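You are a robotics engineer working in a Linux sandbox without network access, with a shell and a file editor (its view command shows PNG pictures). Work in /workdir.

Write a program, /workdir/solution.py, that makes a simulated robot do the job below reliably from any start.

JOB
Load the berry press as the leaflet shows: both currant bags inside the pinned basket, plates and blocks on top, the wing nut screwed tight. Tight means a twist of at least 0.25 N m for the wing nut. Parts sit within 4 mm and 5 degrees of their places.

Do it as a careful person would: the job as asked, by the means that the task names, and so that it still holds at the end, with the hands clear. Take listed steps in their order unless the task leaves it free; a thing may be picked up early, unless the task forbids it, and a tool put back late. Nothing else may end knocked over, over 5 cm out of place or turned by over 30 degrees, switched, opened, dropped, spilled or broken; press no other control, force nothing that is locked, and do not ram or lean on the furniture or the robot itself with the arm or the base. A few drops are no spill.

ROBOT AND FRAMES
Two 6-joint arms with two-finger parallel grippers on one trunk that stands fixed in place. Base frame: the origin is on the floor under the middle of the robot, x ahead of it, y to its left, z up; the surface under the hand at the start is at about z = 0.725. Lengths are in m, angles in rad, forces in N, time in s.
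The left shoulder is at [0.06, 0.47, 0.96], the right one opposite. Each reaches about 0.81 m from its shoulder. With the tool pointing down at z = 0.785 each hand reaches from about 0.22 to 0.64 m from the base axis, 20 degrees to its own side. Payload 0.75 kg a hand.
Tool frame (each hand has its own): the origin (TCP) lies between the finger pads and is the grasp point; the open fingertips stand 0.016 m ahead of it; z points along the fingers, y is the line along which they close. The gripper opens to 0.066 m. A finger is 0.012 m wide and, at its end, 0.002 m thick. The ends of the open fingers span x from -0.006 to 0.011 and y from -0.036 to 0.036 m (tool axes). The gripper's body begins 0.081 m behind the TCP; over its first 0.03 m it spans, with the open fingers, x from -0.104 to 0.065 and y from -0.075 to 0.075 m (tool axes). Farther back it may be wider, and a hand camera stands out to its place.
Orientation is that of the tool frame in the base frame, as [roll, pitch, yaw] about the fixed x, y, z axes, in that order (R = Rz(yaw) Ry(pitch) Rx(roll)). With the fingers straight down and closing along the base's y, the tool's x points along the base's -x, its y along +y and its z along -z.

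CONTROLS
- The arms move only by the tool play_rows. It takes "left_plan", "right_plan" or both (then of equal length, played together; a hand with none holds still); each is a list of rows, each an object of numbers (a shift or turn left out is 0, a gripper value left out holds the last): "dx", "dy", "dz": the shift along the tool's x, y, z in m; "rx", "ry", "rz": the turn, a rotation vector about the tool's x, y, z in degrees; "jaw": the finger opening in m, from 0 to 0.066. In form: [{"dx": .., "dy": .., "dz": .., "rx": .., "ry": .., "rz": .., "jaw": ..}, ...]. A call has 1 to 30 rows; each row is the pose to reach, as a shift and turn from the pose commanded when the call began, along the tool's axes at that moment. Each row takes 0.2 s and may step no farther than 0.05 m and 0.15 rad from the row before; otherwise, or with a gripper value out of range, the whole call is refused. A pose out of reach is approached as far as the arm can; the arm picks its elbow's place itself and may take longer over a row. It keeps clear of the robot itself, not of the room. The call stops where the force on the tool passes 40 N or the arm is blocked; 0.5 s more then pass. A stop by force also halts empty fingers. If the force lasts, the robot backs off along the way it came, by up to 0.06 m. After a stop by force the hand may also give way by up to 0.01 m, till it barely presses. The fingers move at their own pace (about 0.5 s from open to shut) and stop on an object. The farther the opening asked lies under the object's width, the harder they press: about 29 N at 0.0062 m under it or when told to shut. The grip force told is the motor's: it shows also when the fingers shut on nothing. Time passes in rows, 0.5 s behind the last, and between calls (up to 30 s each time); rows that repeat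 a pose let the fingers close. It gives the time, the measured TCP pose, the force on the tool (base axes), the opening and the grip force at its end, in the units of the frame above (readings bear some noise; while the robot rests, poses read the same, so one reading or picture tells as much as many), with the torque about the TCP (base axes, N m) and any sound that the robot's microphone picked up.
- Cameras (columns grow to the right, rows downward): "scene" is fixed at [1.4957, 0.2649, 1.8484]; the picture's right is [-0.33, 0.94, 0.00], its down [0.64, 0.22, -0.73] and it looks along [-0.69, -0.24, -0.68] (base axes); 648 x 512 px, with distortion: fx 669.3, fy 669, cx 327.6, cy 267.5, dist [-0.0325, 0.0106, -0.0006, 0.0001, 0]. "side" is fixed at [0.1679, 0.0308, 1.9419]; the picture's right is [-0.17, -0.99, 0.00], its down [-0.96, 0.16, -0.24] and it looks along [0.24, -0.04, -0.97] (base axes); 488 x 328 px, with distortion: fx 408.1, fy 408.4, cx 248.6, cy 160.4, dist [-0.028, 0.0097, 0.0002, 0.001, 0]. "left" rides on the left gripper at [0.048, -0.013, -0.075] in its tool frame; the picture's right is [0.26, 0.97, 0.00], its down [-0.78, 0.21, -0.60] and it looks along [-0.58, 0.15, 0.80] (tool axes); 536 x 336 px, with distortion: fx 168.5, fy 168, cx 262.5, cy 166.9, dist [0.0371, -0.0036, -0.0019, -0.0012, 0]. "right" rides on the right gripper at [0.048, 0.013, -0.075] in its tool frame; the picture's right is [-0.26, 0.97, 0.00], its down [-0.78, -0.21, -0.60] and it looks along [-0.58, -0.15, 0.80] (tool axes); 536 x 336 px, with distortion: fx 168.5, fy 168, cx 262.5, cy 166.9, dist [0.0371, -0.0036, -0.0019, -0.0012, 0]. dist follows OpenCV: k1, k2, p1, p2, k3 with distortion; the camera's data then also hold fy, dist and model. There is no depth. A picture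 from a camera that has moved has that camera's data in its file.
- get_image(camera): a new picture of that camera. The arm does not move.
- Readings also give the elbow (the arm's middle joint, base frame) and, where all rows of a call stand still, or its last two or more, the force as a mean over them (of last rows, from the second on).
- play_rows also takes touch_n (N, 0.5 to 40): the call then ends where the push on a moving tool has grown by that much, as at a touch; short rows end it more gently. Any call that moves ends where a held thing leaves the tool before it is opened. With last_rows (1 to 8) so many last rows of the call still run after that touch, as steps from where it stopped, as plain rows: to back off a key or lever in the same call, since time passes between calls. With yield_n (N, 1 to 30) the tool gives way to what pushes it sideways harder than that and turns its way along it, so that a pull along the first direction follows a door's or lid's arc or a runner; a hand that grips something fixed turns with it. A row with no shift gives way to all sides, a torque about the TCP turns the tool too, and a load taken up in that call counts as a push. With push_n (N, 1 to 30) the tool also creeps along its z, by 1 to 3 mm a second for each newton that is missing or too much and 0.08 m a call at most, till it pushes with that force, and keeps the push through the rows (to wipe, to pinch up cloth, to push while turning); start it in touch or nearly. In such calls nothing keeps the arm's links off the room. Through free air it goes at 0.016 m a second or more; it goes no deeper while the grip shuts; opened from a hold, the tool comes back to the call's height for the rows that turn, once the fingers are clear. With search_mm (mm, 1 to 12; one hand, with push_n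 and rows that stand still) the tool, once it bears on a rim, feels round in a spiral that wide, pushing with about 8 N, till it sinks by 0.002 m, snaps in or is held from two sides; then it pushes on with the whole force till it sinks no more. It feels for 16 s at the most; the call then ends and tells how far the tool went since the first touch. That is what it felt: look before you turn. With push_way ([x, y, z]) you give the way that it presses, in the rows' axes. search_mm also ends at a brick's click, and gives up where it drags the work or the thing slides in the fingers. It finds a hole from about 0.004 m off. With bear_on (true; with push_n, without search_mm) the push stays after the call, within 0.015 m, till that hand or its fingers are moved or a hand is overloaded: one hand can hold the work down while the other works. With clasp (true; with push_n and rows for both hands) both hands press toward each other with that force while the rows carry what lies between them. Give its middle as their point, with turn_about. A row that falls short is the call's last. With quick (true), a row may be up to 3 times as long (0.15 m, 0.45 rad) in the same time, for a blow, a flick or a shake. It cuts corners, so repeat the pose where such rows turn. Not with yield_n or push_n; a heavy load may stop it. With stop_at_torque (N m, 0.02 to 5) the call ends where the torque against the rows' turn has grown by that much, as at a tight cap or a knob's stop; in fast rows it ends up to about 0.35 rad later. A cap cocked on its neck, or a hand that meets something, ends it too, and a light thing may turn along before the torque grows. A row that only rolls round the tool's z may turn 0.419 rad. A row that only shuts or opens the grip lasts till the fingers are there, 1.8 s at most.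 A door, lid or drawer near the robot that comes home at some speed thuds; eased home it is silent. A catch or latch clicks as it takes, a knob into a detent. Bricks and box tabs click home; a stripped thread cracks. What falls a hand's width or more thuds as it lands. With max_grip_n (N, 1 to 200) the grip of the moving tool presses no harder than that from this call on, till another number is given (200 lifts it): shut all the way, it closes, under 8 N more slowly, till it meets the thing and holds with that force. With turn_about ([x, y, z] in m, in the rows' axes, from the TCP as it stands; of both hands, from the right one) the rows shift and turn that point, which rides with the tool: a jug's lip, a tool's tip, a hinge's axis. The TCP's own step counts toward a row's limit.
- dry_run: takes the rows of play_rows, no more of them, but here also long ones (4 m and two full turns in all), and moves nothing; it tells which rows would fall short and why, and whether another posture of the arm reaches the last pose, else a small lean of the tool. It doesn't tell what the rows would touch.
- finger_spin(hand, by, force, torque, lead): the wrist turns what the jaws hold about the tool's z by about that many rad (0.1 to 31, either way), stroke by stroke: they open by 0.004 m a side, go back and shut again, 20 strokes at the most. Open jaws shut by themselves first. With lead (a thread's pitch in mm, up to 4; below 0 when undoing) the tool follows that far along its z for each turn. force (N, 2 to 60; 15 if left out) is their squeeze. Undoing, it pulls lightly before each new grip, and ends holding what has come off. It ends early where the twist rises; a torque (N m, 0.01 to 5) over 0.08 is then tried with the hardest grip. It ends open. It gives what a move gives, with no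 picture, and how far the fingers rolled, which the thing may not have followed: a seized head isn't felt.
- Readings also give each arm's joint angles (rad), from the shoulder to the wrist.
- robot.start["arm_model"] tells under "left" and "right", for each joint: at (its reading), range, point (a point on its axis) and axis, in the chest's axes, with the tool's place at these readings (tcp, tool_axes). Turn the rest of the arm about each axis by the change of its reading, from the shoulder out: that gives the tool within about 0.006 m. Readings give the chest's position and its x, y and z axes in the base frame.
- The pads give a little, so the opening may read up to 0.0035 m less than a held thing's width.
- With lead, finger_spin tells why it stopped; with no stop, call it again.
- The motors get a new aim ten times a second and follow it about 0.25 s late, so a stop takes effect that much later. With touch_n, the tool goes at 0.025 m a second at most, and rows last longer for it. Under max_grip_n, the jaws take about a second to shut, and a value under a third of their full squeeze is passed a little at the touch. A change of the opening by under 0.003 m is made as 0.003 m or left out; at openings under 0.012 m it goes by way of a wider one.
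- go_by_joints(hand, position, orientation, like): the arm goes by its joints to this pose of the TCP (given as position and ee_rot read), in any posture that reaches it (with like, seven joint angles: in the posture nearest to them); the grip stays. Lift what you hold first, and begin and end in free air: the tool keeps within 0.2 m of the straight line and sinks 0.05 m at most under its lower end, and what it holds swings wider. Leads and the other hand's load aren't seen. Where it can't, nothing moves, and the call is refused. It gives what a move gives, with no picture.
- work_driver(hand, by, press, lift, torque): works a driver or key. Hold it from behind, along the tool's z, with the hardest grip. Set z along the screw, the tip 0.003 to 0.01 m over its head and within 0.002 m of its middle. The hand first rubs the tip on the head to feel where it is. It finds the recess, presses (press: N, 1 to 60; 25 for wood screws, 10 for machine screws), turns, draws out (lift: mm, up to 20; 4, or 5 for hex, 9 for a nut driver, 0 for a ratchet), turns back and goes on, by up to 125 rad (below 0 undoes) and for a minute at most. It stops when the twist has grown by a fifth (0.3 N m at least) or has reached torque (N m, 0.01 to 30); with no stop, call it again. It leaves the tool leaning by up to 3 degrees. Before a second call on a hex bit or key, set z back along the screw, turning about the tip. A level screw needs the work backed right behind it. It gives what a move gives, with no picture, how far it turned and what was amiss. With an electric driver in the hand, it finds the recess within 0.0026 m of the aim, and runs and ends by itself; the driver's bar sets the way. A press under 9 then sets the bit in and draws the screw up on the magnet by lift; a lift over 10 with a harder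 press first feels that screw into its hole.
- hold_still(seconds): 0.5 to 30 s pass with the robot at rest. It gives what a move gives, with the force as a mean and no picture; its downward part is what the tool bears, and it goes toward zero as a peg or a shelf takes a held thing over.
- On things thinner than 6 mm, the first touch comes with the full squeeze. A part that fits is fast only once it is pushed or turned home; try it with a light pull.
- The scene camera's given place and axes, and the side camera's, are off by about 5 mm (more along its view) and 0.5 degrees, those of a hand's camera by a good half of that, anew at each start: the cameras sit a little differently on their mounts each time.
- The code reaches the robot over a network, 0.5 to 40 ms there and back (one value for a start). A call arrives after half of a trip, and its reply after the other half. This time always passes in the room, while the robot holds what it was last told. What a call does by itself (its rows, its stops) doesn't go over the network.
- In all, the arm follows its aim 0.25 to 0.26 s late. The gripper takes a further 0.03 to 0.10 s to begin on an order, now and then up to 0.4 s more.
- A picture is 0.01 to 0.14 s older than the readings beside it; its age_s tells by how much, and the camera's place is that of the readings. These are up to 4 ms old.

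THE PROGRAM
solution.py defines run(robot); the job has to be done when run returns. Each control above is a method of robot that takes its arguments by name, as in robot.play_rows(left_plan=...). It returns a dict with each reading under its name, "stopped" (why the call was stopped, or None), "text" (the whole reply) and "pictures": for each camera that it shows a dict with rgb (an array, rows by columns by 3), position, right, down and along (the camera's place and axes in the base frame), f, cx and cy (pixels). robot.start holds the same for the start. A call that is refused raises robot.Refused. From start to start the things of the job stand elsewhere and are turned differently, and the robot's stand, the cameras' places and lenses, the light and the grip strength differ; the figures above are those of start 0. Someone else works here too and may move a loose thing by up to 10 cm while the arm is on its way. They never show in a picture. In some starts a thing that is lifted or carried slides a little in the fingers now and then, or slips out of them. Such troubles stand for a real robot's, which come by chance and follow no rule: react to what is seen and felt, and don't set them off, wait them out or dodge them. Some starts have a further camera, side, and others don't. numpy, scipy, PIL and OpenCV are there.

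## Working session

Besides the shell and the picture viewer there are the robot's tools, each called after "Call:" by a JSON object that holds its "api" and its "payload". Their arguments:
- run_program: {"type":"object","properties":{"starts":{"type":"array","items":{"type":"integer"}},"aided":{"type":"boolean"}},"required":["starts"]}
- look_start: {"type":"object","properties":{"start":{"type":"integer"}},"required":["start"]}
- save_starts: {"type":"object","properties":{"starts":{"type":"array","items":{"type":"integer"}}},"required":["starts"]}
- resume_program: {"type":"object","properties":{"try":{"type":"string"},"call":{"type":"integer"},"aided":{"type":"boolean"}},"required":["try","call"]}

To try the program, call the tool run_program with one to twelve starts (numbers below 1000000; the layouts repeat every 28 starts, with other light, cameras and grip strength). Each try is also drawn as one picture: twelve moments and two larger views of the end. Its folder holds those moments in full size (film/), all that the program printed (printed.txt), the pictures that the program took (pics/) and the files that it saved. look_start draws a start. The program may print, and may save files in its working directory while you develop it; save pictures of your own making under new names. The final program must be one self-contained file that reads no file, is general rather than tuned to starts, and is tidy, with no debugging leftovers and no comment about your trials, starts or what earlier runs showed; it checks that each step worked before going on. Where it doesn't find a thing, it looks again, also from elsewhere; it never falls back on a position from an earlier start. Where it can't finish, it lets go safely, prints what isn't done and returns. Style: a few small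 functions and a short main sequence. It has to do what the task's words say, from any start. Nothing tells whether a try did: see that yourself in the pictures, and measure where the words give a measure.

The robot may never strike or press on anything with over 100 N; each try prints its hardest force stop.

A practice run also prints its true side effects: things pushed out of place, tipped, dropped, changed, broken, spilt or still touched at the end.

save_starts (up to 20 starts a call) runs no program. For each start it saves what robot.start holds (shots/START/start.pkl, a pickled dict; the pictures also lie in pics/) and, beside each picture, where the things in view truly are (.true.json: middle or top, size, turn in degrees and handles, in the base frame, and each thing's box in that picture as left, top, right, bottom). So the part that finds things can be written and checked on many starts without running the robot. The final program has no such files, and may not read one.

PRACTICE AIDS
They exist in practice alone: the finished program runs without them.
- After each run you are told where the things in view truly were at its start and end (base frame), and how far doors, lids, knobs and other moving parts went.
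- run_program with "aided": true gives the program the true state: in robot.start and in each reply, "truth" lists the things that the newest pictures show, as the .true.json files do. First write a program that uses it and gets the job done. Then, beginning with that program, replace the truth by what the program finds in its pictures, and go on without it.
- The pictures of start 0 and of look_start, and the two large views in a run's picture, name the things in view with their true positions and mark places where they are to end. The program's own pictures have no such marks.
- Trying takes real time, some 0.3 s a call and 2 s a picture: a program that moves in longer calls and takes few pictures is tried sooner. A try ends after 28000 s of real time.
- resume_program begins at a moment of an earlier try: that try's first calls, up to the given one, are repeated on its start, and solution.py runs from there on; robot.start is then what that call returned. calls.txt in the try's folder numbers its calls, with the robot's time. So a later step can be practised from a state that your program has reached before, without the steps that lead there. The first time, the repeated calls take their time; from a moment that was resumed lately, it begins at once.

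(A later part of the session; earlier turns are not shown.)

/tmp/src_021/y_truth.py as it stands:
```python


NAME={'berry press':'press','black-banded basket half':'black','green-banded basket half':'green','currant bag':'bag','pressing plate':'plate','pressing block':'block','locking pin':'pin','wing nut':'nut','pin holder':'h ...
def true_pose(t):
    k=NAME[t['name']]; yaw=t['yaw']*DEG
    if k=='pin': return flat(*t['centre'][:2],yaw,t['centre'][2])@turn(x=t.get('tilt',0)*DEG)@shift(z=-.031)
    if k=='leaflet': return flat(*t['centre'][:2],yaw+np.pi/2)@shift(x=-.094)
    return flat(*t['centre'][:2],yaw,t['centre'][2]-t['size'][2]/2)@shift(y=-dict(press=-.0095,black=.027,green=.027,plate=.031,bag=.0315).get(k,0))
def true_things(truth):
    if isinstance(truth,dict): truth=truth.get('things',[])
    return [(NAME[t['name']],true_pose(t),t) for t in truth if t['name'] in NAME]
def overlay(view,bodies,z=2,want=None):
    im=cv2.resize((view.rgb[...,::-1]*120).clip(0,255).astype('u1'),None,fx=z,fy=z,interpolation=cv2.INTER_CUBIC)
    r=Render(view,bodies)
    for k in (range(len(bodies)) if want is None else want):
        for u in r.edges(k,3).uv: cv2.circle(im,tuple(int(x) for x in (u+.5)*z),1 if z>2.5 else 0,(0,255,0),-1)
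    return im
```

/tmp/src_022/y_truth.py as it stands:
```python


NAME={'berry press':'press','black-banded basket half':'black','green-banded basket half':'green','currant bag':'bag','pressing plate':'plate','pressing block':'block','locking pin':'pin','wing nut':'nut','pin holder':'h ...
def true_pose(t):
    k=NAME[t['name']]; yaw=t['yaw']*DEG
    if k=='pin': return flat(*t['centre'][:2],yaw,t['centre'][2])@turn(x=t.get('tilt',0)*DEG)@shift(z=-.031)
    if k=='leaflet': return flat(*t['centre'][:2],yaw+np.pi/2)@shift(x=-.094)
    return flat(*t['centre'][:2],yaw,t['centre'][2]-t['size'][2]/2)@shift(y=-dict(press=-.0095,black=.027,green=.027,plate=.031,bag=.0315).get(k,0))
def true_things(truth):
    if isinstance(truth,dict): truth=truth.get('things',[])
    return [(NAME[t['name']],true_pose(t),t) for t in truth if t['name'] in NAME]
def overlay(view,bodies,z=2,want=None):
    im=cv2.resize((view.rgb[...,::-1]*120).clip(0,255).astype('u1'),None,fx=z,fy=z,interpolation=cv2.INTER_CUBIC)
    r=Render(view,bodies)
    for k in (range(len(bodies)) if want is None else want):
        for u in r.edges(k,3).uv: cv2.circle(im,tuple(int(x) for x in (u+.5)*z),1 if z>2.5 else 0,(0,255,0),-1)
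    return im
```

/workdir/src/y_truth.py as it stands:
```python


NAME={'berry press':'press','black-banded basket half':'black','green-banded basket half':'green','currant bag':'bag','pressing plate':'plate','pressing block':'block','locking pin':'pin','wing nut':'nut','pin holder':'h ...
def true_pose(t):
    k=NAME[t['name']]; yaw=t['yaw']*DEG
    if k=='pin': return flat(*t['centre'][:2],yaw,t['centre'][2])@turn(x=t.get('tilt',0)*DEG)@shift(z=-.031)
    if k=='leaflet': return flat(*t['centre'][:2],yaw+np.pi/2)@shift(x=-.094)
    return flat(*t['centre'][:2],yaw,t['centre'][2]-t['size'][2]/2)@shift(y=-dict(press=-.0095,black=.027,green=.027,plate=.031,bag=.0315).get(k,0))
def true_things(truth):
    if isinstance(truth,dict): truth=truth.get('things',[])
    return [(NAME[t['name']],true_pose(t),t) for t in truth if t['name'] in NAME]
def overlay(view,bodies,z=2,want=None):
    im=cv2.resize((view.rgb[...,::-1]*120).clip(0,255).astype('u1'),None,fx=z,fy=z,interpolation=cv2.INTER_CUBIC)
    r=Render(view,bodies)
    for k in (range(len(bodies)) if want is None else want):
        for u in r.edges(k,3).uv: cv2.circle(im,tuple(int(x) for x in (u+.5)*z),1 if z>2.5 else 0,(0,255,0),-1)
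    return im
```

```bash
cd /workdir && ls && wc -l src/* && cat mk.sh && cat src/a_*.py src/b_*.py
```

```text
__pycache__
dev
explib.py
lg
lg.py
mk.sh
mont.py
pics
py
runs
shots
solution.py
src
start0
top.py
tr.py
v
   84 src/a_geom.py
  124 src/b_shapes.py
  268 src/c_vision.py
  319 src/d_world.py
  172 src/e_arm.py
   89 src/f_plan.py
  178 src/g_grasp.py
  168 src/h_move.py
  230 src/i_job.py
   14 src/k_run.py
   19 src/t_ctl.py
   10 src/t_survey.py
   17 src/y_truth.py
   90 src/z_dbg.py
 1782 total
#!/bin/bash
# mk.sh [state.pkl] [extra.py]: development build
cd /workdir; cat src/[a-k]_*.py src/y_truth.py src/z_dbg.py > solution.py
[ -n "$1" ] && echo "RESUME='/workdir/$1'" >> solution.py
[ -n "$2" ] && cat $2 >> solution.py
python -m py_compile solution.py
"""Loads the berry press: bags, basket halves, pins, plates, blocks, wing nut.

The hand cameras fit edge models of the parts, which also corrects the arms' readings.
Each part is then carried to its place under visual control, and checked there.
"""
from collections import namedtuple
from contextlib import suppress
from copy import copy
from functools import partial
from itertools import groupby, product
from operator import attrgetter

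import cv2
import numpy as np
from numpy.linalg import inv, norm
from scipy.linalg import block_diag
from scipy.spatial import cKDTree
from scipy.spatial.transform import Rotation

TABLE = 0.725
MM = 0.001
DEG = np.pi / 180
DOWN = np.diag([-1.0, 1.0, -1.0, 1.0])
OPEN = 0.066
PAD = np.array([3.4, 0, 11]) * MM  # Where the fingers take hold, in the tool frame.


class Trouble(Exception):
    """A step did not work out, and may be tried again."""


class Failure(Exception):
    """The job cannot be finished."""


# ---------------------------------------------------------------- poses

def pose(position=(0, 0, 0), rotation=None):
    T = np.eye(4)
    T[:3, 3] = position
    if rotation is not None:
        T[:3, :3] = rotation
    return T


def rot(vector):
    return cv2.Rodrigues(np.array(vector, float))[0]


def shift(x=0.0, y=0.0, z=0.0):
    return pose((x, y, z))


def turn(x=0.0, y=0.0, z=0.0):
    return pose(rotation=rot((x, y, z)))


def flat(x, y, yaw, z=TABLE):
    return shift(x, y, z) @ turn(z=yaw)


def heading(T):
    return np.arctan2(T[1, 0], T[0, 0])


def apply(T, points):
    return points @ np.swapaxes(T[..., :3, :3], -1, -2) + T[..., None, :3, 3]


def nudge(T, step):
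    """Shifts poses by step[:3] and turns them about their origin by step[3:], in base axes."""
    T = T.copy()
    T[..., :3, :3] = rot(step[3:]) @ T[..., :3, :3]
    T[..., :3, 3] += step[:3]
    return T


def gap(A, B):
    """The nudge that takes B to A."""
    return np.r_[A[:3, 3] - B[:3, 3], Rotation.from_matrix(A[:3, :3] @ B[:3, :3].T).as_rotvec()]


def spread(length, angle):
    return np.r_[np.broadcast_to(length, 3) * MM, np.broadcast_to(angle, 3) * DEG]


# ---------------------------------------------------------------- shapes (mm, as lists of quads)

# Colours of faces that look up, with the table as 1.
COLOURS = dict(table=(1, 1, 1), red=(1.25, .52, .5), steel=(1.4, 1.35, 1.35), wood=(1.5, 1.17, .8),
               dark=(.9, .66, .55), oak=(1.27, .94, .65), brass=(1.5, 1.12, .55), black=(.5, .48, .49),
               green=(.72, 1.15, .8), bag=(1.4, .98, 1.12), paper=(1.65, 1.6, 1.55), finger=(.4, .38, .36),
               hole=(.1, .1, .1))
MATERIALS = list(COLOURS)


def loft(rings, closed=True):
    rings = np.array(rings, float)
    ahead = np.roll(rings, -1, 1)
    quads = np.stack([rings[:-1], ahead[:-1], ahead[1:], rings[1:]], 2)
    return (quads if closed else quads[:, :-1]).reshape(-1, 4, 3)


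def lathe(profile, count=16, arc=None):
    a = np.linspace(*arc, count) if arc else np.linspace(0, 2 * np.pi, count, endpoint=False)
    return loft([np.c_[r * np.cos(a), r * np.sin(a), z + 0 * a] for r, z in profile], not arc)


def tube(inner, outer, bottom, top, *rest):
    return lathe([(inner, bottom), (outer, bottom), (outer, top), (inner, top), (inner, bottom)], *rest)


def segment(radius, chord, levels):
    """A D-shaped prism; levels are (scale, height) pairs."""
    edge = np.arcsin(chord / radius)
    a = np.linspace(edge, np.pi - edge, 25)
    outline = radius * np.c_[np.cos(a), np.sin(a)]
    middle = outline.mean(0)
    levels = [(0, levels[0][1]), *levels, (0, levels[-1][1])]
    return loft([np.c_[middle + (outline - middle) * scale, z + 0 * a] for scale, z in levels])


def box(x0, x1, y0, y1, z0, z1):
    low, high = [np.array([(x0, y0, z), (x1, y0, z), (x1, y1, z), (x0, y1, z)]) for z in (z0, z1)]
    return np.concatenate([loft([low, high]), [low[::-1], high]])


def around(quads, degrees):
    return np.concatenate([quads @ rot((0, 0, a * DEG)).T for a in degrees])


class Mesh:
    """Coloured quads, with their edges and a cloud of surface points."""

    def __init__(self, **parts):
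        self.quads = np.concatenate([q for quads in parts.values() for q in quads]) * MM
        self.material = np.concatenate([[MATERIALS.index(m)] * len(q) for m in parts for q in parts[m]])
        q = self.quads
        normal = np.cross(q[:, 2] - q[:, 0], q[:, 3] - q[:, 1])
        self.normal = normal / (norm(normal, axis=1)[:, None] + 1e-15)
        corners, edges = np.round(q * 1e5 + .01).astype(int), {}
        for face in np.flatnonzero(norm(normal, axis=1) > 1e-12):
            for k in range(4):
                a, b = sorted([tuple(corners[face, k]), tuple(corners[face, (k + 1) % 4])])
                if a != b:
                    edges.setdefault((self.material[face], a, b), [face, k, face])[2] = face
        face, k, other = np.array(list(edges.values())).T
        fold = np.where(face == other, 0, (self.normal[face] * self.normal[other]).sum(1))
        keep = fold < .9999
        self.faces, self.crease = np.c_[face, other][keep], fold[keep] < .8
        self.tails, self.heads = q[face, k][keep], q[face, (k + 1) % 4][keep]
        self.cloud, self.skin = self.cover(q), self.cover(q, 2 * MM)
        self.foot = self.cloud[self.cloud[:, 2] < 4 * MM]
        self.crown = self.cloud[self.cloud[:, 2] > q[..., 2].max() - 4 * MM]
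        main = self.cover(q[self.material == self.material[0]])
        self.middle, self.bulk = main.mean(0), norm(main.std(0))
        self.radius = norm(self.cloud - self.middle, axis=1).max()

    @staticmethod
    def cover(quads, spacing=4 * MM):
        points = []
        for a, b, c, d in quads:
            s = np.linspace(0, 1, 2 + int(max(norm(b - a), norm(c - d)) / spacing))[:, None, None]
            t = np.linspace(0, 1, 2 + int(max(norm(d - a), norm(c - b)) / spacing))[:, None]
            points.append(((a + (b - a) * s) * (1 - t) + (d + (c - d) * s) * t).reshape(-1, 3))
        points = np.concatenate(points)
        return points[np.unique(np.round(points / spacing), axis=0, return_index=True)[1]]


def basket_half(colour, eye):
    boards = [around(box(57, 63.2, -5.55, 5.55, 0, 100), np.linspace(13.9, 166.1, 11)),
              box(48.2, 64.9, 2, 6.2, 0, 99.9), box(-64.9, -48.2, 2, 6.2, 0, 99.9)]
    bands = [tube(63.7, 65.3, z, z + 13, 25, (.03, np.pi - .03)) for z in (12, eye)]
    eyes = around(tube(3.8, 8.5, eye + .3, eye + 12) + [77, 0, 0], (0, 180))
    return Mesh(wood=boards, **{colour: bands + [eyes]})


# Sections of a finger along the tool's z: z, x from, x to, thickness.
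FINGER = np.array([(-68, -8, 24, 18.5), (-57.3, -18, 35.5, 18.5), (-53.2, -19.2, 32.4, 18.5),
                   (-39, -15.6, 20.5, 22.2), (-15, -9.6, 15.7, 12.1), (16, -1.7, 8.7, 1.2)])


def finger(side):
    rings = [[(a, .24 + (16 - z) * .043, z), (b, .24 + (16 - z) * .043, z), (b, .24 + t, z), (a, .24 + t, z)]
             for z, a, b, t in [*FINGER, (16, 3, 3, 0)]]
    return Mesh(finger=[(loft(rings) * [1, side, 1])[:, ::side]])


FINGERS = {side: finger(side) for side in (1, -1)}
SHAPES = dict(
    press=Mesh(red=[lathe([(0, 28.3), (98.2, 28.3), (99.6, 47.8), (96.3, 47.8), (94, 33.6), (0, 33.6)], 60),
                    around(box(67.5, 75, -6.9, 6.9, 33.6, 42.7), range(30, 360, 60)),
                    box(-44.3, 44.3, -6.7, 6.7, 33.6, 41.6), box(-66.9, 66.9, -1.2, 1.2, 33.6, 40.1),
                    tube(0, 5.7, 97, 119) @ rot((np.pi / 2, 0, 0)).T + [0, 0, 33]],
               steel=[tube(0, 5.7, 33.6, 175)]),
    black=basket_half("black", 72),
    green=basket_half("green", 86),
    bag=Mesh(bag=[segment(54, 9, [(.92, 0), (.99, 7.7), (.968, 57.7), (.953, 65.9), (.948, 67.9)])]),
    plate=Mesh(wood=[segment(55.2, 7.3, [(1, 0), (1, 11.3)]), box(-37.8, 37.8, 22, 35.7, 11.3, 27.6),
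                     *[box(a, b, 22, 35.7, 27.6, 33.4) for a, b in ((-37.8, -33.1), (-8.8, 8.8), (33.1, 37.8))]]),
    holder=Mesh(oak=[box(-45, 45, -25, 25, 0, 34)]),
    block=Mesh(dark=[box(-11, 11, -40, 40, 0, 23.8)]),
    nut=Mesh(black=[lathe([(0, 0), (27.1, 0), (27.1, 6.2), (16.8, 11), (14.8, 37.5), (13.4, 39.3), (6.2, 39.3)], 32),
                    around(box(13.4, 44.5, -4.1, 4.1, 21.3, 35.6), (0, 180))],
             hole=[lathe([(6.2, 39.3), (6.2, 5), (0, 5)])]),
    pin=Mesh(brass=[lathe([(0, 40.3), (7.8, 40.3), (7.8, 60.2), (5.9, 62), (0, 62)])],
             steel=[lathe([(0, 0), (1, 0), (3, 8.9), (3, 40.3)], 12)]),
    leaflet=Mesh(paper=[box(-2, 2, -210, 210, 0, 325) @ rot((0, 35 * DEG, 0)).T]))
```

```bash
cd /workdir && cat src/c_*.py src/d_*.py
```

```text
# ---------------------------------------------------------------- pictures

def tint(rgb):
    """Brightness and two colour axes, on which shade counts for little."""
    return np.log(np.asarray(rgb, "f4") + .08) @ np.float32([[.2, .9, .5], [.2, -.9, .5], [.2, 0, -1]])


def painted(colour, up):
    return tint(colour * (.62 + .38 * np.clip(up, -.4, 1))[..., None])


def pick(image, uv):
    """Interpolated pixel values at an array of picture positions."""
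    where = uv.reshape(len(uv), -1, 2).astype("f4")
    return cv2.remap(image, where, None, cv2.INTER_LINEAR, borderMode=cv2.BORDER_REPLICATE).reshape(*uv.shape[:-1], -1)


def lookup(image, uv):
    """The pixel values nearest to a list of picture positions."""
    u, v = np.rint(uv).clip(0, np.array(image.shape[::-1]) - 1).astype(int).T
    return image[v, u]


def table_grid(cell, height=0.0):
    x, y = np.meshgrid(np.arange(.17, .88, cell), np.arange(-.66, .66, cell), indexing="ij")
    return np.stack([x, y, 0 * x + TABLE + height], -1)


class View:
    """An undistorted picture, scaled to the table's grey. T is the camera's pose."""

    def __init__(self, picture, grey):
        self.K = np.array([[picture["f"], 0, picture["cx"]], [0, picture["fy"], picture["cy"]], [0, 0, 1]])
        axes = np.c_[picture["right"], picture["down"], picture["along"]]
        self.T = pose(picture["position"], Rotation.from_matrix(axes).as_matrix())
        rgb, inside = [cv2.undistort(image, self.K, np.array(picture["dist"]))
                       for image in (picture["rgb"], np.full(picture["rgb"].shape[:2], 255, "u1"))]
        self.valid = cv2.erode((inside > 254).astype("u1"), np.ones((5, 5)), borderValue=0) > 0
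        uv = self.project(table_grid(.01)[8:42, 15:-15].reshape(-1, 3))
        uv = uv[((uv > 15) & (uv < [rgb.shape[1] - 15, .45 * rgb.shape[0]])).all(1)].astype(int)
        table = rgb[uv[:, 1], uv[:, 0]].astype("f4")
        table = table[(np.ptp(table, axis=1) < .2 * table.mean(1)) & (table.mean(1) > .4 * grey.mean())]
        self.grey = np.median(table, 0) if len(table) > 60 else grey
        self.rgb = cv2.GaussianBlur(rgb / self.grey, (0, 0), .7)
        self.tint = tint(self.rgb)
        self.soft = cv2.GaussianBlur(self.tint, (0, 0), 2)

    def pixels(self, points):
        """Picture positions of points in the camera's frame."""
        return points[..., :2] / np.maximum(points[..., 2:], 1e-4) * self.K[[0, 1], [0, 1]] + self.K[:2, 2]

    def project(self, points):
        return self.pixels(apply(inv(self.T), points))

    def raster(self, quads):
        """For each pixel the nearest quad's number (from 1) and its inverse depth."""
        height, width = self.valid.shape
        uv = self.pixels(quads)
        normal = np.cross(quads[:, 2] - quads[:, 0], quads[:, 3] - quads[:, 1])
        offset = (normal * quads[:, 0]).sum(1)

        def spans(start, end, limit):
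            start, end = np.ceil([start, end]).clip(0, limit).astype(int)
            count = np.maximum(end - start, 0)
            return count, np.arange(count.sum()) - np.repeat(np.cumsum(count) - count - start, count)

        facing = (offset < 0) & (quads[..., 2].min(1) > .004)
        count, y = spans(uv[..., 1].min(1), uv[..., 1].max(1) * facing, height)
        face = np.repeat(np.arange(len(quads)), count)
        a, b = uv[face], np.roll(uv[face], -1, 1)
        t = (y[:, None] - a[..., 1]) / (b[..., 1] - a[..., 1] + 1e-9)
        cut, hit = a[..., 0] + t * (b[..., 0] - a[..., 0]), (t >= 0) & (t <= 1)
        count, x = spans(np.where(hit, cut, 1e9).min(1), np.where(hit, cut, -1).max(1), width)
        plane = normal[face] / offset[face, None] @ inv(self.K)
        near = np.repeat(plane[:, 0], count) * x + np.repeat(plane[:, 1] * y + plane[:, 2], count)
        buffer = np.zeros(height * width, np.int64)
        np.maximum.at(buffer, np.repeat(y * width, count) + x,
                      (near * 1e6).astype(np.int64) << 16 | np.repeat(face + 1, count))
        buffer = buffer.reshape(height, width)
        return buffer & 0xffff, (buffer >> 16).astype("f4") * 1e-6

    def relief(self):
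        """Where the picture has edges, whatever their colour and contrast."""
        slope = norm([cv2.Sobel(self.tint, -1, *way) for way in ((1, 0), (0, 1))], axis=(0, 3))
        slope = (slope / (slope + .3)).astype("f4")
        return slope - cv2.GaussianBlur(slope, (0, 0), 2.5)

    def window(self, centre, radius):
        """The part of the view round a point of the room."""
        part = copy(self)
        size = int(radius * self.K[0, 0] * 1.5 / max(apply(inv(self.T), centre[None])[0, 2], .03)) + 12
        u, v = self.project(centre[None])[0].clip(0, self.valid.shape[::-1]).astype(int)
        left, top = max(u - size, 0), max(v - size, 0)
        for layer in ("valid", "rgb", "tint", "soft"):
            setattr(part, layer, getattr(self, layer)[top:v + size, left:u + size].copy())
        part.valid[[0, -1]] = part.valid[:, [0, -1]] = False
        part.K = self.K - [[0, 0, left], [0, 0, top], [0, 0, 0]]
        return part


class Render:
    """What a view should show of bodies, given as (mesh, pose) pairs."""

    def __init__(self, view, bodies):
        self.view, self.bodies = view, bodies
        self.face, self.near = view.raster(np.concatenate([apply(inv(view.T) @ T, m.quads) for m, T in bodies]))
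        self.material = material = np.concatenate([[0]] + [m.material for m, _ in bodies])
        up = np.concatenate([[1]] + [m.normal @ T[2, :3] for m, T in bodies])
        self.colour = painted(np.array(list(COLOURS.values()))[material], up)
        self.body = np.repeat(np.arange(-1, len(bodies)), [1] + [len(m.quads) for m, _ in bodies])
        fingers = (material == MATERIALS.index("finger"))[self.face].astype("u1")
        self.free = view.valid & (cv2.dilate(fingers, np.ones((9, 9))) == 0)
        self.far = cv2.erode(self.near, np.ones((3, 3)))

    def edges(self, index, spacing=4):
        """Points on a body's visible edges, with their normals and the expected step in tint."""
        view, (mesh, T) = self.view, self.bodies[index]
        M = inv(view.T) @ T
        front = (((inv(M)[:3, 3] - mesh.quads[:, 0]) * mesh.normal).sum(1) > 0)[mesh.faces]
        a, b = apply(M, mesh.tails), apply(M, mesh.heads)
        shown = np.flatnonzero(((front[:, 0] != front[:, 1]) | mesh.crease & front[:, 0])
                               & (a[:, 2] > .01) & (b[:, 2] > .01))
        run = view.pixels(b[shown]) - view.pixels(a[shown])
        length = norm(run, axis=1).clip(1e-6, 600)
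        ends = np.r_[0, np.cumsum(length)]
        along = np.arange(spacing / 2, ends[-1], spacing)
        k = np.searchsorted(ends, along) - 1
        t, edge = ((along - ends[k]) / length[k])[:, None], shown[k]
        points = mesh.tails[edge] + t * (mesh.heads - mesh.tails)[edge]
        local = apply(M, points)
        uv, normal = view.pixels(local), run[k][:, ::-1] * [1, -1] / norm(run[k], axis=1)[:, None].clip(1e-6)
        step = self.colour[lookup(self.face, uv + 1.3 * normal)] - self.colour[lookup(self.face, uv - 1.3 * normal)]
        free = view.valid if mesh in FINGERS.values() else self.free
        ok = lookup(free, uv) & (lookup(self.far, uv) * (local[:, 2] - .0015) < 1) & (norm(step, axis=1) > .08)
        return Edges(view, points[ok], uv[ok], normal[ok], step[ok])

    def shown(self, index):
        """The share of a body that lies in the picture and is not hidden by others."""
        mesh, T = self.bodies[index]
        uv = self.view.project(apply(T, mesh.cloud[::3]))
        return (lookup(self.free, uv) & np.isin(self.body[lookup(self.face, uv)], (-1, index))).mean()

    def likeness(self, index):
        """How well the picture's colours agree with a body's, from 0 to 1."""
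        mask = (self.body[self.face] == index) & self.free
        miss = self.view.tint[mask] - self.colour[self.face[mask]]
        return np.exp(-(miss ** 2).sum(1) / .12).sum() / (mask.sum() + 1)

    def gain(self, index):
        """How many pixels a body explains better than the bare table does."""
        mask = (self.body[self.face] == index) & self.free
        body, table = [np.exp(-((self.view.tint[mask] - colour) ** 2).sum(1) / .06).sum()
                       for colour in (self.colour[self.face[mask]], self.colour[0])]
        return body - table

    def search(self, indices, scatter, pivot, tries=400):
        """The nudge of these bodies about a pivot that best lays their outlines on the picture's."""
        view, edges = self.view, [self.edges(k) for k in indices]
        if sum(len(e.uv) for e in edges) < LEAST_EDGES:
            return np.zeros(6)
        points = np.concatenate([apply(self.bodies[k][1], e.points) for k, e in zip(indices, edges)])
        uv, across = np.concatenate([e.uv for e in edges]), 3 * np.concatenate([e.normal for e in edges])
        drawn = cv2.GaussianBlur(self.colour[self.face], (0, 0), 2)
        step = pick(drawn, uv + across) - pick(drawn, uv - across)
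        weight = (step ** 2).sum(1) + 1e-6
        random = np.random.default_rng(0)
        k = random.choice(len(points), min(tries // 3, 200), p=weight / weight.sum())
        points, across, step, weight = points[k] - pivot, across[k], step[k], weight[k]
        best, free = np.zeros((1, 6)), self.free.astype("f4")
        for scale in (1, .4, .2, .1):
            z = np.r_[best, best[random.integers(len(best), size=tries)] + scale * random.normal(size=(tries, 6))]
            turns = Rotation.from_rotvec(z[:, 3:] * scatter[3:]).as_matrix()
            uv = view.project(points @ turns.transpose(0, 2, 1) + (z[:, :3] * scatter[:3] + pivot)[:, None])
            seen, found = pick(free, uv)[..., 0], pick(view.soft, uv + across) - pick(view.soft, uv - across)
            match = (2 * (found * step).sum(2) / ((found ** 2).sum(2) + weight)).clip(0) ** 2
            score = (match * seen + .15 * (1 - seen)).mean(1) - .002 * (z ** 2).sum(1)
            best = z[np.argsort(-score)[:int(2 + 25 * scale)]]
        return best[0] * scatter


class Edges:
    """Model edge points, and the edges of the picture that lie across them."""

    def __init__(self, view, points, uv, normal, step):
        self.view, self.points, self.uv, self.normal, self.step = view, points, uv, normal, step

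    def scan(self, reach):
        offsets = np.arange(-reach - 2, reach + 3.)
        line = self.uv[:, None] + offsets[:, None] * self.normal[:, None]
        aside = 1.3 * self.normal[:, None, ::-1] * [1, -1]

        def slope(image):
            profile = (pick(image, line) + pick(image, line + aside) + pick(image, line - aside)) / 3
            return profile[:, 2:] - profile[:, :-2]

        size, g = norm(self.step, axis=1)[:, None], slope(self.view.tint)
        r = ((g * self.step[:, None]).sum(2) / size).clip(0) ** 2 / (norm(g, axis=2) + 1e-3)
        peak = r[:, 1:-1]
        self.strength = ((peak >= r[:, :-2]) & (peak > r[:, 2:])) * peak ** 2 / (peak ** 2 + (.3 * size) ** 2 + .0009)
        g = slope(self.view.rgb)
        a, b, c = [(part * g[:, 1:-1]).sum(2) for part in (g[:, :-2], g[:, 1:-1], g[:, 2:])]
        self.offsets = offsets[2:-2] + (.5 * (c - a) / (2 * b - a - c).clip(1e-6)).clip(-1, 1)
        return self

    def pull(self, T, blur):
        """For the body at T: normal equations for nudging it onto the picture's edges, and the share that fits."""
        view, world = self.view, apply(T, self.points)
        local = apply(inv(view.T), world)
        now = ((view.pixels(local) - self.uv) * self.normal).sum(1)
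        weights = self.strength * np.exp(-.5 * ((self.offsets - now[:, None]) / blur) ** 2)
        total = weights.sum(1)
        miss, trust = (weights * self.offsets).sum(1) / (total + 1e-9) - now, total / (total + .15)
        g = self.normal * view.K[[0, 1], [0, 1]] / local[:, 2:]
        g = np.c_[g, -(g * local[:, :2]).sum(1) / local[:, 2]] @ view.T[:3, :3].T
        J = np.c_[g, np.cross(world - T[:3, 3], g)]
        # Errors along one outline are alike, so many points tell little more than some dozens.
        weighted = J.T * trust / (blur ** 2 * (3 + trust.sum() / 25))
        return weighted @ J, weighted @ miss, trust.mean()


# Rounds of edge fitting: how many pixels to scan, and the blurs to use in turn.
ROUNDS = ((8, (4, 4, 3, 2, 2)), (5, (2, 2, 1.5, 1.5)), (3, (1.2, 1.2, 1, 1)))
LEAST_EDGES = 12


def lever(point, pivot):
    """Turns a nudge about a pivot into the same nudge about another point."""
    A = np.eye(6)
    A[:3, 3:] = np.cross(point - pivot, np.eye(3))
    return A


def fit(view, mesh, start, scatter, others):
    """Fits one body among others to the view. Gives its pose and how good the fit is."""
    T, prior, share = start, np.diag(1 / scatter ** 2), 0
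    for reach, blurs in ROUNDS:
        render = Render(view, [(mesh, T)] + others)
        edges = render.edges(0, 3)
        if len(edges.uv) < LEAST_EDGES:
            return T, 0
        edges.scan(reach)
        for blur in blurs:
            H, b, share = edges.pull(T, blur)
            T = nudge(T, np.linalg.solve(H + prior, b - prior @ gap(T, start)))
    return T, share * render.likeness(0) ** .5


def finger_bodies(tool, width):
    return [(mesh, tool @ shift(y=side * width / 2)) for side, mesh in FINGERS.items()]


def camera_mount(view, read, width):
    """The camera's pose in the tool frame, from the fingers' outlines."""
    view.T = given = inv(read) @ view.T
    bodies, prior = finger_bodies(np.eye(4), width), np.diag(1 / spread(2.5, .25) ** 2)
    for reach, blurs in ((14, (7, 7, 5, 5, 3.5, 3.5)), *ROUNDS):
        render = Render(view, bodies)
        edges = [render.edges(k).scan(reach) for k in (0, 1)]
        for blur in blurs:
            H, b = prior, -prior @ gap(view.T, given)
            for edge, (_, T) in zip(edges, bodies):
                A = -lever(T[:3, 3], view.T[:3, 3])
                part = edge.pull(T, blur)
                H, b = H + A.T @ part[0] @ A, b + A.T @ part[1]
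            view.T = nudge(view.T, np.linalg.solve(H, b))
    return view.T


# ---------------------------------------------------------------- where things are

COUNTS = dict(press=1, leaflet=1, black=1, green=1, bag=2, holder=1, plate=2, block=2, nut=1, pin=2)
WOBBLE = spread(1.5, .4)
ON_TABLE = spread((20, 20, .3), (.2, .2, 15))
GOOD_FIT = dict(press=.42, leaflet=.35, black=.4, green=.4, bag=.45, holder=.5, plate=.45, block=.5, nut=.45, pin=.4)
# Changes of pose that leave a thing looking much the same.
STAVES = [turn(z=k * 15.2 * DEG) for k in range(-2, 3)]
LOOKALIKES = dict(press=[turn(z=k * 12 * DEG) for k in range(-2, 3)], black=STAVES, green=STAVES,
                  pin=[np.eye(4), shift(z=.102) @ turn(x=np.pi)])


def resting(kind):
    """How a thing rests on the table, with its middle over the origin."""
    mesh = SHAPES[kind]
    T = turn(x=90 * DEG * (kind == "pin")) @ pose(-mesh.middle)
    return shift(z=-min(apply(T, mesh.cloud)[:, 2].min(), T[2, 3])) @ T


LAST_SEEN = 2  # The weight of a hint at where a thing got lost.
< truncated lines 291-321 >
...4 + 6 * k, 30 + 6 * k)) for k, kind in enumerate(kinds)]
        self.P = np.eye(24 + 6 * len(kinds))
        self.hints, self.placed, self.extent = [], {}, None
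        for k, arm in enumerate(arms):
            arm.slot, arm.seen = slice(12 * k, 12 * k + 12), arm.read
            # The joints' offsets nearly cancel at the tool, in the middle of its workspace.
            S = arm.sway(shift(.5, .2 * arm.side, TABLE + .1) @ DOWN)[:3, :6] / (3 * MM)
            self.P[arm.slot, arm.slot] = block_diag(inv(np.eye(6) / (3 * DEG) ** 2 + S.T @ S), np.diag(WOBBLE ** 2))

    def known(self, *kinds):
        return [t for t in self.things if t.T is not None and (not kinds or t.kind in kinds)]

    @property
    def press(self):
        if self.things[0].T is None:
            raise Trouble("the press is not where it was")
        return self.things[0]

    def missing(self):
        return [t for t in self.things if t.T is None]

    def loosen(self, node, T, scatter, frame=None):
        """Adds doubt about a pose: scatter holds in the axes and about the origin of frame."""
        frame = pose(T[:3, 3]) if frame is None else frame
        L = lever(T[:3, 3], frame[:3, 3]) @ np.kron(np.eye(2), frame[:3, :3]) * scatter
        self.P[node.slot, node.slot] += L @ L.T

    def put(self, thing, T, scatter, frame=None):
        thing.T = T
        self.P[thing.slot] = self.P[:, thing.slot] = 0
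        self.loosen(thing, T, scatter, frame)

    def doubt(self, arm):
        """The covariance of the tool's pose."""
        S = arm.sway(arm.read)
        return S @ self.P[arm.slot, arm.slot] @ S.T

    def bodies(self, arm, things):
        return [(t.mesh, t.T) for t in things] + finger_bodies(arm.true, arm.width)

    def predict(self, arm):
        """Takes the arm's way since its last picture into account."""
        way = gap(arm.read, arm.seen)
        far = min(norm(way[:3]) / .25 + norm(way[3:]) / 1.5, 1.5)
        kept, wobble, A = .96 * np.exp(-far), slice(arm.slot.start + 6, arm.slot.stop), np.eye(len(self.P))
        arm.errors[6:] *= kept
        A[wobble] *= kept
        if arm.load:
            A[arm.load.slot, arm.load.slot] = np.kron(np.eye(2), rot(way[3:]))
        self.P = A @ self.P @ A.T
        self.P[wobble, wobble] += np.diag(WOBBLE ** 2) * (1 - kept ** 2)
        if arm.load:
            arm.load.T = arm.true @ arm.in_hand
        for thing in self.known():
            self.loosen(thing, thing.T, spread((.3, .3, .03), (.03, .03, .3)))
        arm.seen = arm.read
        return far

    def correct(self, arm, view, things, step):
        arm.errors += step[arm.slot]
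        view.T = arm.true @ arm.mount
        if arm.load:
            arm.load.T = arm.true @ arm.in_hand
        for thing in things:
            thing.T = nudge(thing.T, step[thing.slot])
        if arm.load:
            arm.in_hand = inv(arm.true) @ arm.load.T

    def update(self, arm, view, coarse=False, slid=False):
        """Lays the known things' edges on the picture, and notes how well each one fits."""
        things, prior = self.known(), inv(self.P)
        view.T = arm.true @ arm.mount
        total, S = np.zeros(len(prior)), arm.sway(arm.read)
        if coarse:
            render, doubt = Render(view, self.bodies(arm, things)), self.doubt(arm)
            fixed = [k for k, t in enumerate(things) if t is not arm.load]
            step = render.search(fixed, np.sqrt(np.diag(doubt)) + spread(1.5, .2), arm.true[:3, 3], 700)
            total[arm.slot] = -self.P[arm.slot, arm.slot] @ S.T @ np.linalg.solve(doubt, step)
            if slid:
                step = render.search([things.index(arm.load)], spread(2.5, 4), arm.true[:3, 3])
                total[arm.load.slot] = lever(arm.load.T[:3, 3], arm.true[:3, 3]) @ step
            self.correct(arm, view, things, total)
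        for reach, blurs in ROUNDS:
            render = Render(view, self.bodies(arm, things))
            edges = {t: render.edges(k) for k, t in enumerate(things)}
            edges = {t: e.scan(reach) for t, e in edges.items() if len(e.uv) >= LEAST_EDGES}
            for blur in blurs:
                H, b, shares = prior.copy(), -prior @ total, {}
                for thing, edge in edges.items():
                    A = np.zeros((6, len(b)))
                    A[:, thing.slot] = np.eye(6)
                    if thing is not arm.load:
                        A[:, arm.slot] = -lever(thing.T[:3, 3], arm.read[:3, 3]) @ S
                    part, pull, shares[thing] = edge.pull(thing.T, blur)
                    K = A.T @ inv(np.eye(6) + part @ thing.slop(view)) * (slid or thing is not arm.load)
                    H += K @ part @ A
                    b += K @ pull
                step = np.linalg.solve(H, b)
                total += step
                self.correct(arm, view, things, step)
        self.P = inv(H)
        for k, thing in enumerate(things):
            thing.fit = shares[thing] * render.likeness(k) ** .5 if thing in shares else None
            thing.clear = thing in shares and render.shown(k) > .7 and near(view, thing.middle)

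    def look(self, arm, anew=()):
        """Takes a picture, brings everything up to date with it, and looks anew for what does not fit."""
        view, far, load = arm.picture(), self.predict(arm), arm.load
        small = load is not None and load.kind == "pin"
        slid = load is not None and (arm.imprint is None or shifted(view, *arm.imprint, slack=small))
        if slid:
            self.loosen(load, load.T, spread((1.5, .6, 1.5), (1.2, 3.5, 1.5)) / (1 + small), arm.true @ pose(PAD))
        self.update(arm, view, far > .25 or slid, slid)
        if slid:
            render = Render(view, self.bodies(arm, [load]))
            mask = render.material[render.face] == MATERIALS.index("brass") if small else render.body[render.face] == 0
            arm.imprint = view.relief(), cv2.dilate(mask.astype("f4"), np.ones((5, 5))) * render.free
        doubtful = {t: (t.T, t.middle) for t in self.known()
                    if t.loose and t is not arm.load and (t in anew or t.clear and t.fit < .85 * GOOD_FIT[t.kind])}
        for thing in doubtful:
            thing.T = None
        self.discover(arm, view, [(thing.kind, [T]) for thing, (T, _) in doubtful.items()])
        for thing, (T, spot) in doubtful.items():
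            if thing.T is None and (thing.fit or 0) > .7 * GOOD_FIT[thing.kind] and not self.taken(spot):
                thing.T = T
            elif thing.T is None:
                self.hints.append(Hint(LAST_SEEN, thing.kind, spot))
        return view

    def taken(self, spot):
        """Whether a known thing is at this spot or covers it."""
        ways = [apply(t.T, t.mesh.cloud) - spot for t in self.known() if t.kind != "leaflet"]
        return (any(norm((spot - t.middle)[:2]) < .02 for t in self.known())
                or any(((norm(way[:, :2], axis=1) < .003) & (way[:, 2] > .01)).sum() for way in ways))

    def identify(self, arm, view, kind, guesses):
        """The best fit of a thing of this kind, starting from some guesses of its pose."""
        mesh, others = SHAPES[kind], self.bodies(arm, self.known())
        lean = np.sqrt(np.diag(self.doubt(arm))[3:5].max()) / DEG

        def attempt(start):
            part = view.window(apply(start, mesh.middle[None])[0], mesh.radius)
            scatter = np.maximum(settled(kind, start)[1] / 2, spread((0, 0, 1 + 2 * lean), (lean, lean, 12)))
            T, score = fit(part, mesh, start, scatter, others)
            render = Render(part, [(mesh, T)] + others)
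            whole = render.shown(0) > (.15 if kind == "leaflet" else .7)
            return Find(score, render.gain(0), kind, T, whole)

        best = max(map(attempt, guesses), key=attrgetter("score"), default=Find(0, 0, kind, None, False))
        if best.score > .15 and kind in LOOKALIKES:
            best = max((attempt(best.T @ change) for change in LOOKALIKES[kind]), key=attrgetter("score"))
        return best

    def unexplained(self, arm, view):
        """The tint, against the table's, of what no known thing covers; and what the fingers leave free."""
        render = Render(view, self.bodies(arm, self.known()))
        mask = render.free & (cv2.dilate((render.face > 0).astype("u1"), np.ones((3, 3))) == 0)
        return (view.tint - tint((1, 1, 1))) * mask[..., None], render.free

    def spout_heading(self, arm, view):
        """The press's heading by its spout, a narrow red streak outside the rim. None if the view hides it."""
        render = Render(view, self.bodies(arm, [t for t in self.known() if t is not self.press]))
        r, a = np.meshgrid(np.array([108, 111, 114]) * MM, np.arange(0, 360, 2) * DEG)
        uv = view.project(self.press.T[:3, 3] + np.stack([r * np.sin(a), -r * np.cos(a), 0 * a + 36 * MM], -1))
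        red = pick(view.tint[..., 1] * (render.free & (render.face == 0)), uv).mean((1, 2))
        peak = red - np.maximum(np.roll(red, 4), np.roll(red, -4)).clip(0)
        return a[peak.argmax(), 0] if peak.max() > .25 else None

    def candidates(self, arm, view, kind):
        """Groups of poses at which the view may show a thing of this kind that is not known yet."""
        if kind == "leaflet":
            bodies = self.bodies(arm, self.known())
            behind = [flat(p.T[0, 3] + .2, p.T[1, 3], 0) for p in self.known("press")]
            return [[nudge(T, Render(view, [(SHAPES[kind], T)] + bodies).search(
                [0], spread((40, 60, 0), (0, 0, 7)), T[:3, 3], 1000))] for T in behind if near(view, T[:3, 3])]
        contrast, free = self.unexplained(arm, view)
        return ([matches(view, contrast, kind, spot) for spot in spots(view, contrast, free, kind)]
                + [propped(view, t.T) for t in self.known("holder") if kind == "pin" and near(view, t.middle)])

    def discover(self, arm, view, leads=()):
        """Searches a view for things whose place is not known. What explains most of a spot gets it."""
        kinds = [kind for kind in COUNTS if any(t.kind == kind for t in self.missing())]
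        leads = [*leads] + [(kind, guesses) for kind in kinds for guesses in self.candidates(arm, view, kind)]
        finds = [self.identify(arm, view, *lead) for lead in leads]
        claimed, count = [], len(self.known())
        for find in sorted(finds, key=lambda find: -find.gain * find.score):
            wanted = [t for t in self.missing() if t.kind == find.kind]
            if find.score < .6 * GOOD_FIT[find.kind] or not wanted:
                continue
            spot = apply(find.T, SHAPES[find.kind].middle[None])[0]
            if self.taken(spot) or any(norm(spot - other) < .03 for other in claimed):
                continue
            claimed.append(spot)
            if find.whole and find.score > GOOD_FIT[find.kind]:
                self.put(wanted[0], *settled(find.kind, find.T))
            else:
                self.hints.append(Hint(find.score / GOOD_FIT[find.kind], find.kind, spot))
        if len(self.known()) > count:
            self.update(arm, view)


def shifted(view, relief, mask, slack):
    """Whether the edges of an earlier picture fit better away from where they were, by more than slack pixels."""
    now = np.pad(view.relief(), 12)
    match = cv2.matchTemplate(now, relief * mask, cv2.TM_CCORR) / np.sqrt(cv2.matchTemplate(now ** 2, mask, cv2.TM_CCORR) + .01)
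    return match[12 - slack:13 + slack, 12 - slack:13 + slack].max() < .88 * match.max()


def near(view, point):
    """Whether the view looks down on a point steeply enough to tell what lies there."""
    way = point - view.T[:3, 3]
    return norm(way[:2]) < -way[2]


def spots(view, contrast, free, kind):
    """Places, with table round them, whose colour suggests a thing of this kind."""
    mesh, cell = SHAPES[kind], .005
    grid = table_grid(cell, apply(resting(kind), mesh.middle[None])[0, 2])
    colour, plain = np.array(COLOURS[MATERIALS[mesh.material[0]]]), (contrast ** 2).sum(2)
    miss = [((contrast + tint((1, 1, 1)) - painted(colour, np.array(up))) ** 2).sum(2) for up in (0, 1)]
    alike = (np.minimum(*miss) < np.minimum(plain, .1)).astype("f4")
    blur = .45 * mesh.bulk / cell
    blobs = cv2.GaussianBlur(pick(alike, view.project(grid))[..., 0], (0, 0), blur)
    peaks = (blobs == cv2.dilate(blobs, np.ones((2 * int(2 * blur) + 1,) * 2))) & (blobs > .15)
    a, found = np.arange(0, 360, 15) * DEG, []
    for spot in grid[peaks][np.argsort(-blobs[peaks])]:
        ring = view.project(spot + min(mesh.radius + .01, .12) * np.c_[np.cos(a), np.sin(a), 0 * a])
        shown = lookup(free, ring)
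        if near(view, spot) and shown.mean() > .4 and (lookup(plain, ring)[shown] < .1).mean() > (.5 * (kind != "press")):
            found.append(spot)
    return found[:4]


def matches(view, contrast, kind, spot):
    """The three poses of a thing near a spot whose colours best explain the picture."""
    mesh, rest, found = SHAPES[kind], resting(kind), []
    part = view.window(spot, mesh.radius)
    left, top = (view.K - part.K)[:2, 2].round().astype(int)
    seen = contrast[top:, left:][:part.valid.shape[0], :part.valid.shape[1]]
    slack = int(min(seen.shape[:2]) * .2) + 1
    seen = cv2.copyMakeBorder(seen, *[slack] * 4, cv2.BORDER_CONSTANT, value=0)
    for yaw in np.arange(0, dict(press=15, block=180, holder=180, nut=180).get(kind, 360), 15) * DEG:
        T = flat(*spot[:2], yaw) @ rest
        middle = apply(T, mesh.middle[None])[0]
        render = Render(part, [(mesh, T)])
        drawn = (render.colour - render.colour[0])[render.face]
        _, best, _, where = cv2.minMaxLoc(2 * cv2.matchTemplate(seen, drawn, cv2.TM_CCORR) - (drawn ** 2).sum())
        ray = part.T[:3, :3] @ inv(part.K) @ np.r_[part.project(middle[None])[0] + where - slack, 1]
        found.append((best, pose(part.T[:3, 3] + ray * (middle[2] - part.T[2, 3]) / ray[2] - middle) @ T))
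    return [T for best, T in sorted(found, key=lambda match: -match[0])[:3] if best > 0]


def propped(view, holder):
    """Poses of a pin that leans on the holder's edge and has its head where the picture is yellowest."""
    poses = np.array([holder @ turn(z=side * 90 * DEG) @ shift(along * MM, out * MM) @ turn(x=25 * DEG)
                      for side, (out, width) in enumerate(((47, 45), (67, 25)) * 2) for along in range(-width, width + 1, 4)])
    yellow = pick(view.tint, view.project(apply(poses, SHAPES["pin"].middle[None])))[:, 0] @ [0, -1, 1]
    return [poses[k] for k in np.argsort(-yellow)[:3] if yellow[k] > .3]


def settled(kind, T):
    """The pose of rest on the table that is nearest to T, and the doubt about it. A propped pin stays as it is."""
    if kind == "pin" and T[2, 2] > .5:
        return T, spread((20, 20, 2), 15)
    rest, middle = resting(kind), apply(T, SHAPES[kind].middle[None])[0]
    R = T[:3, :3] @ rest[:3, :3].T
    return flat(*middle[:2], np.arctan2(R[1, 0] - R[0, 1], R[0, 0] + R[1, 1])) @ rest, ON_TABLE
```

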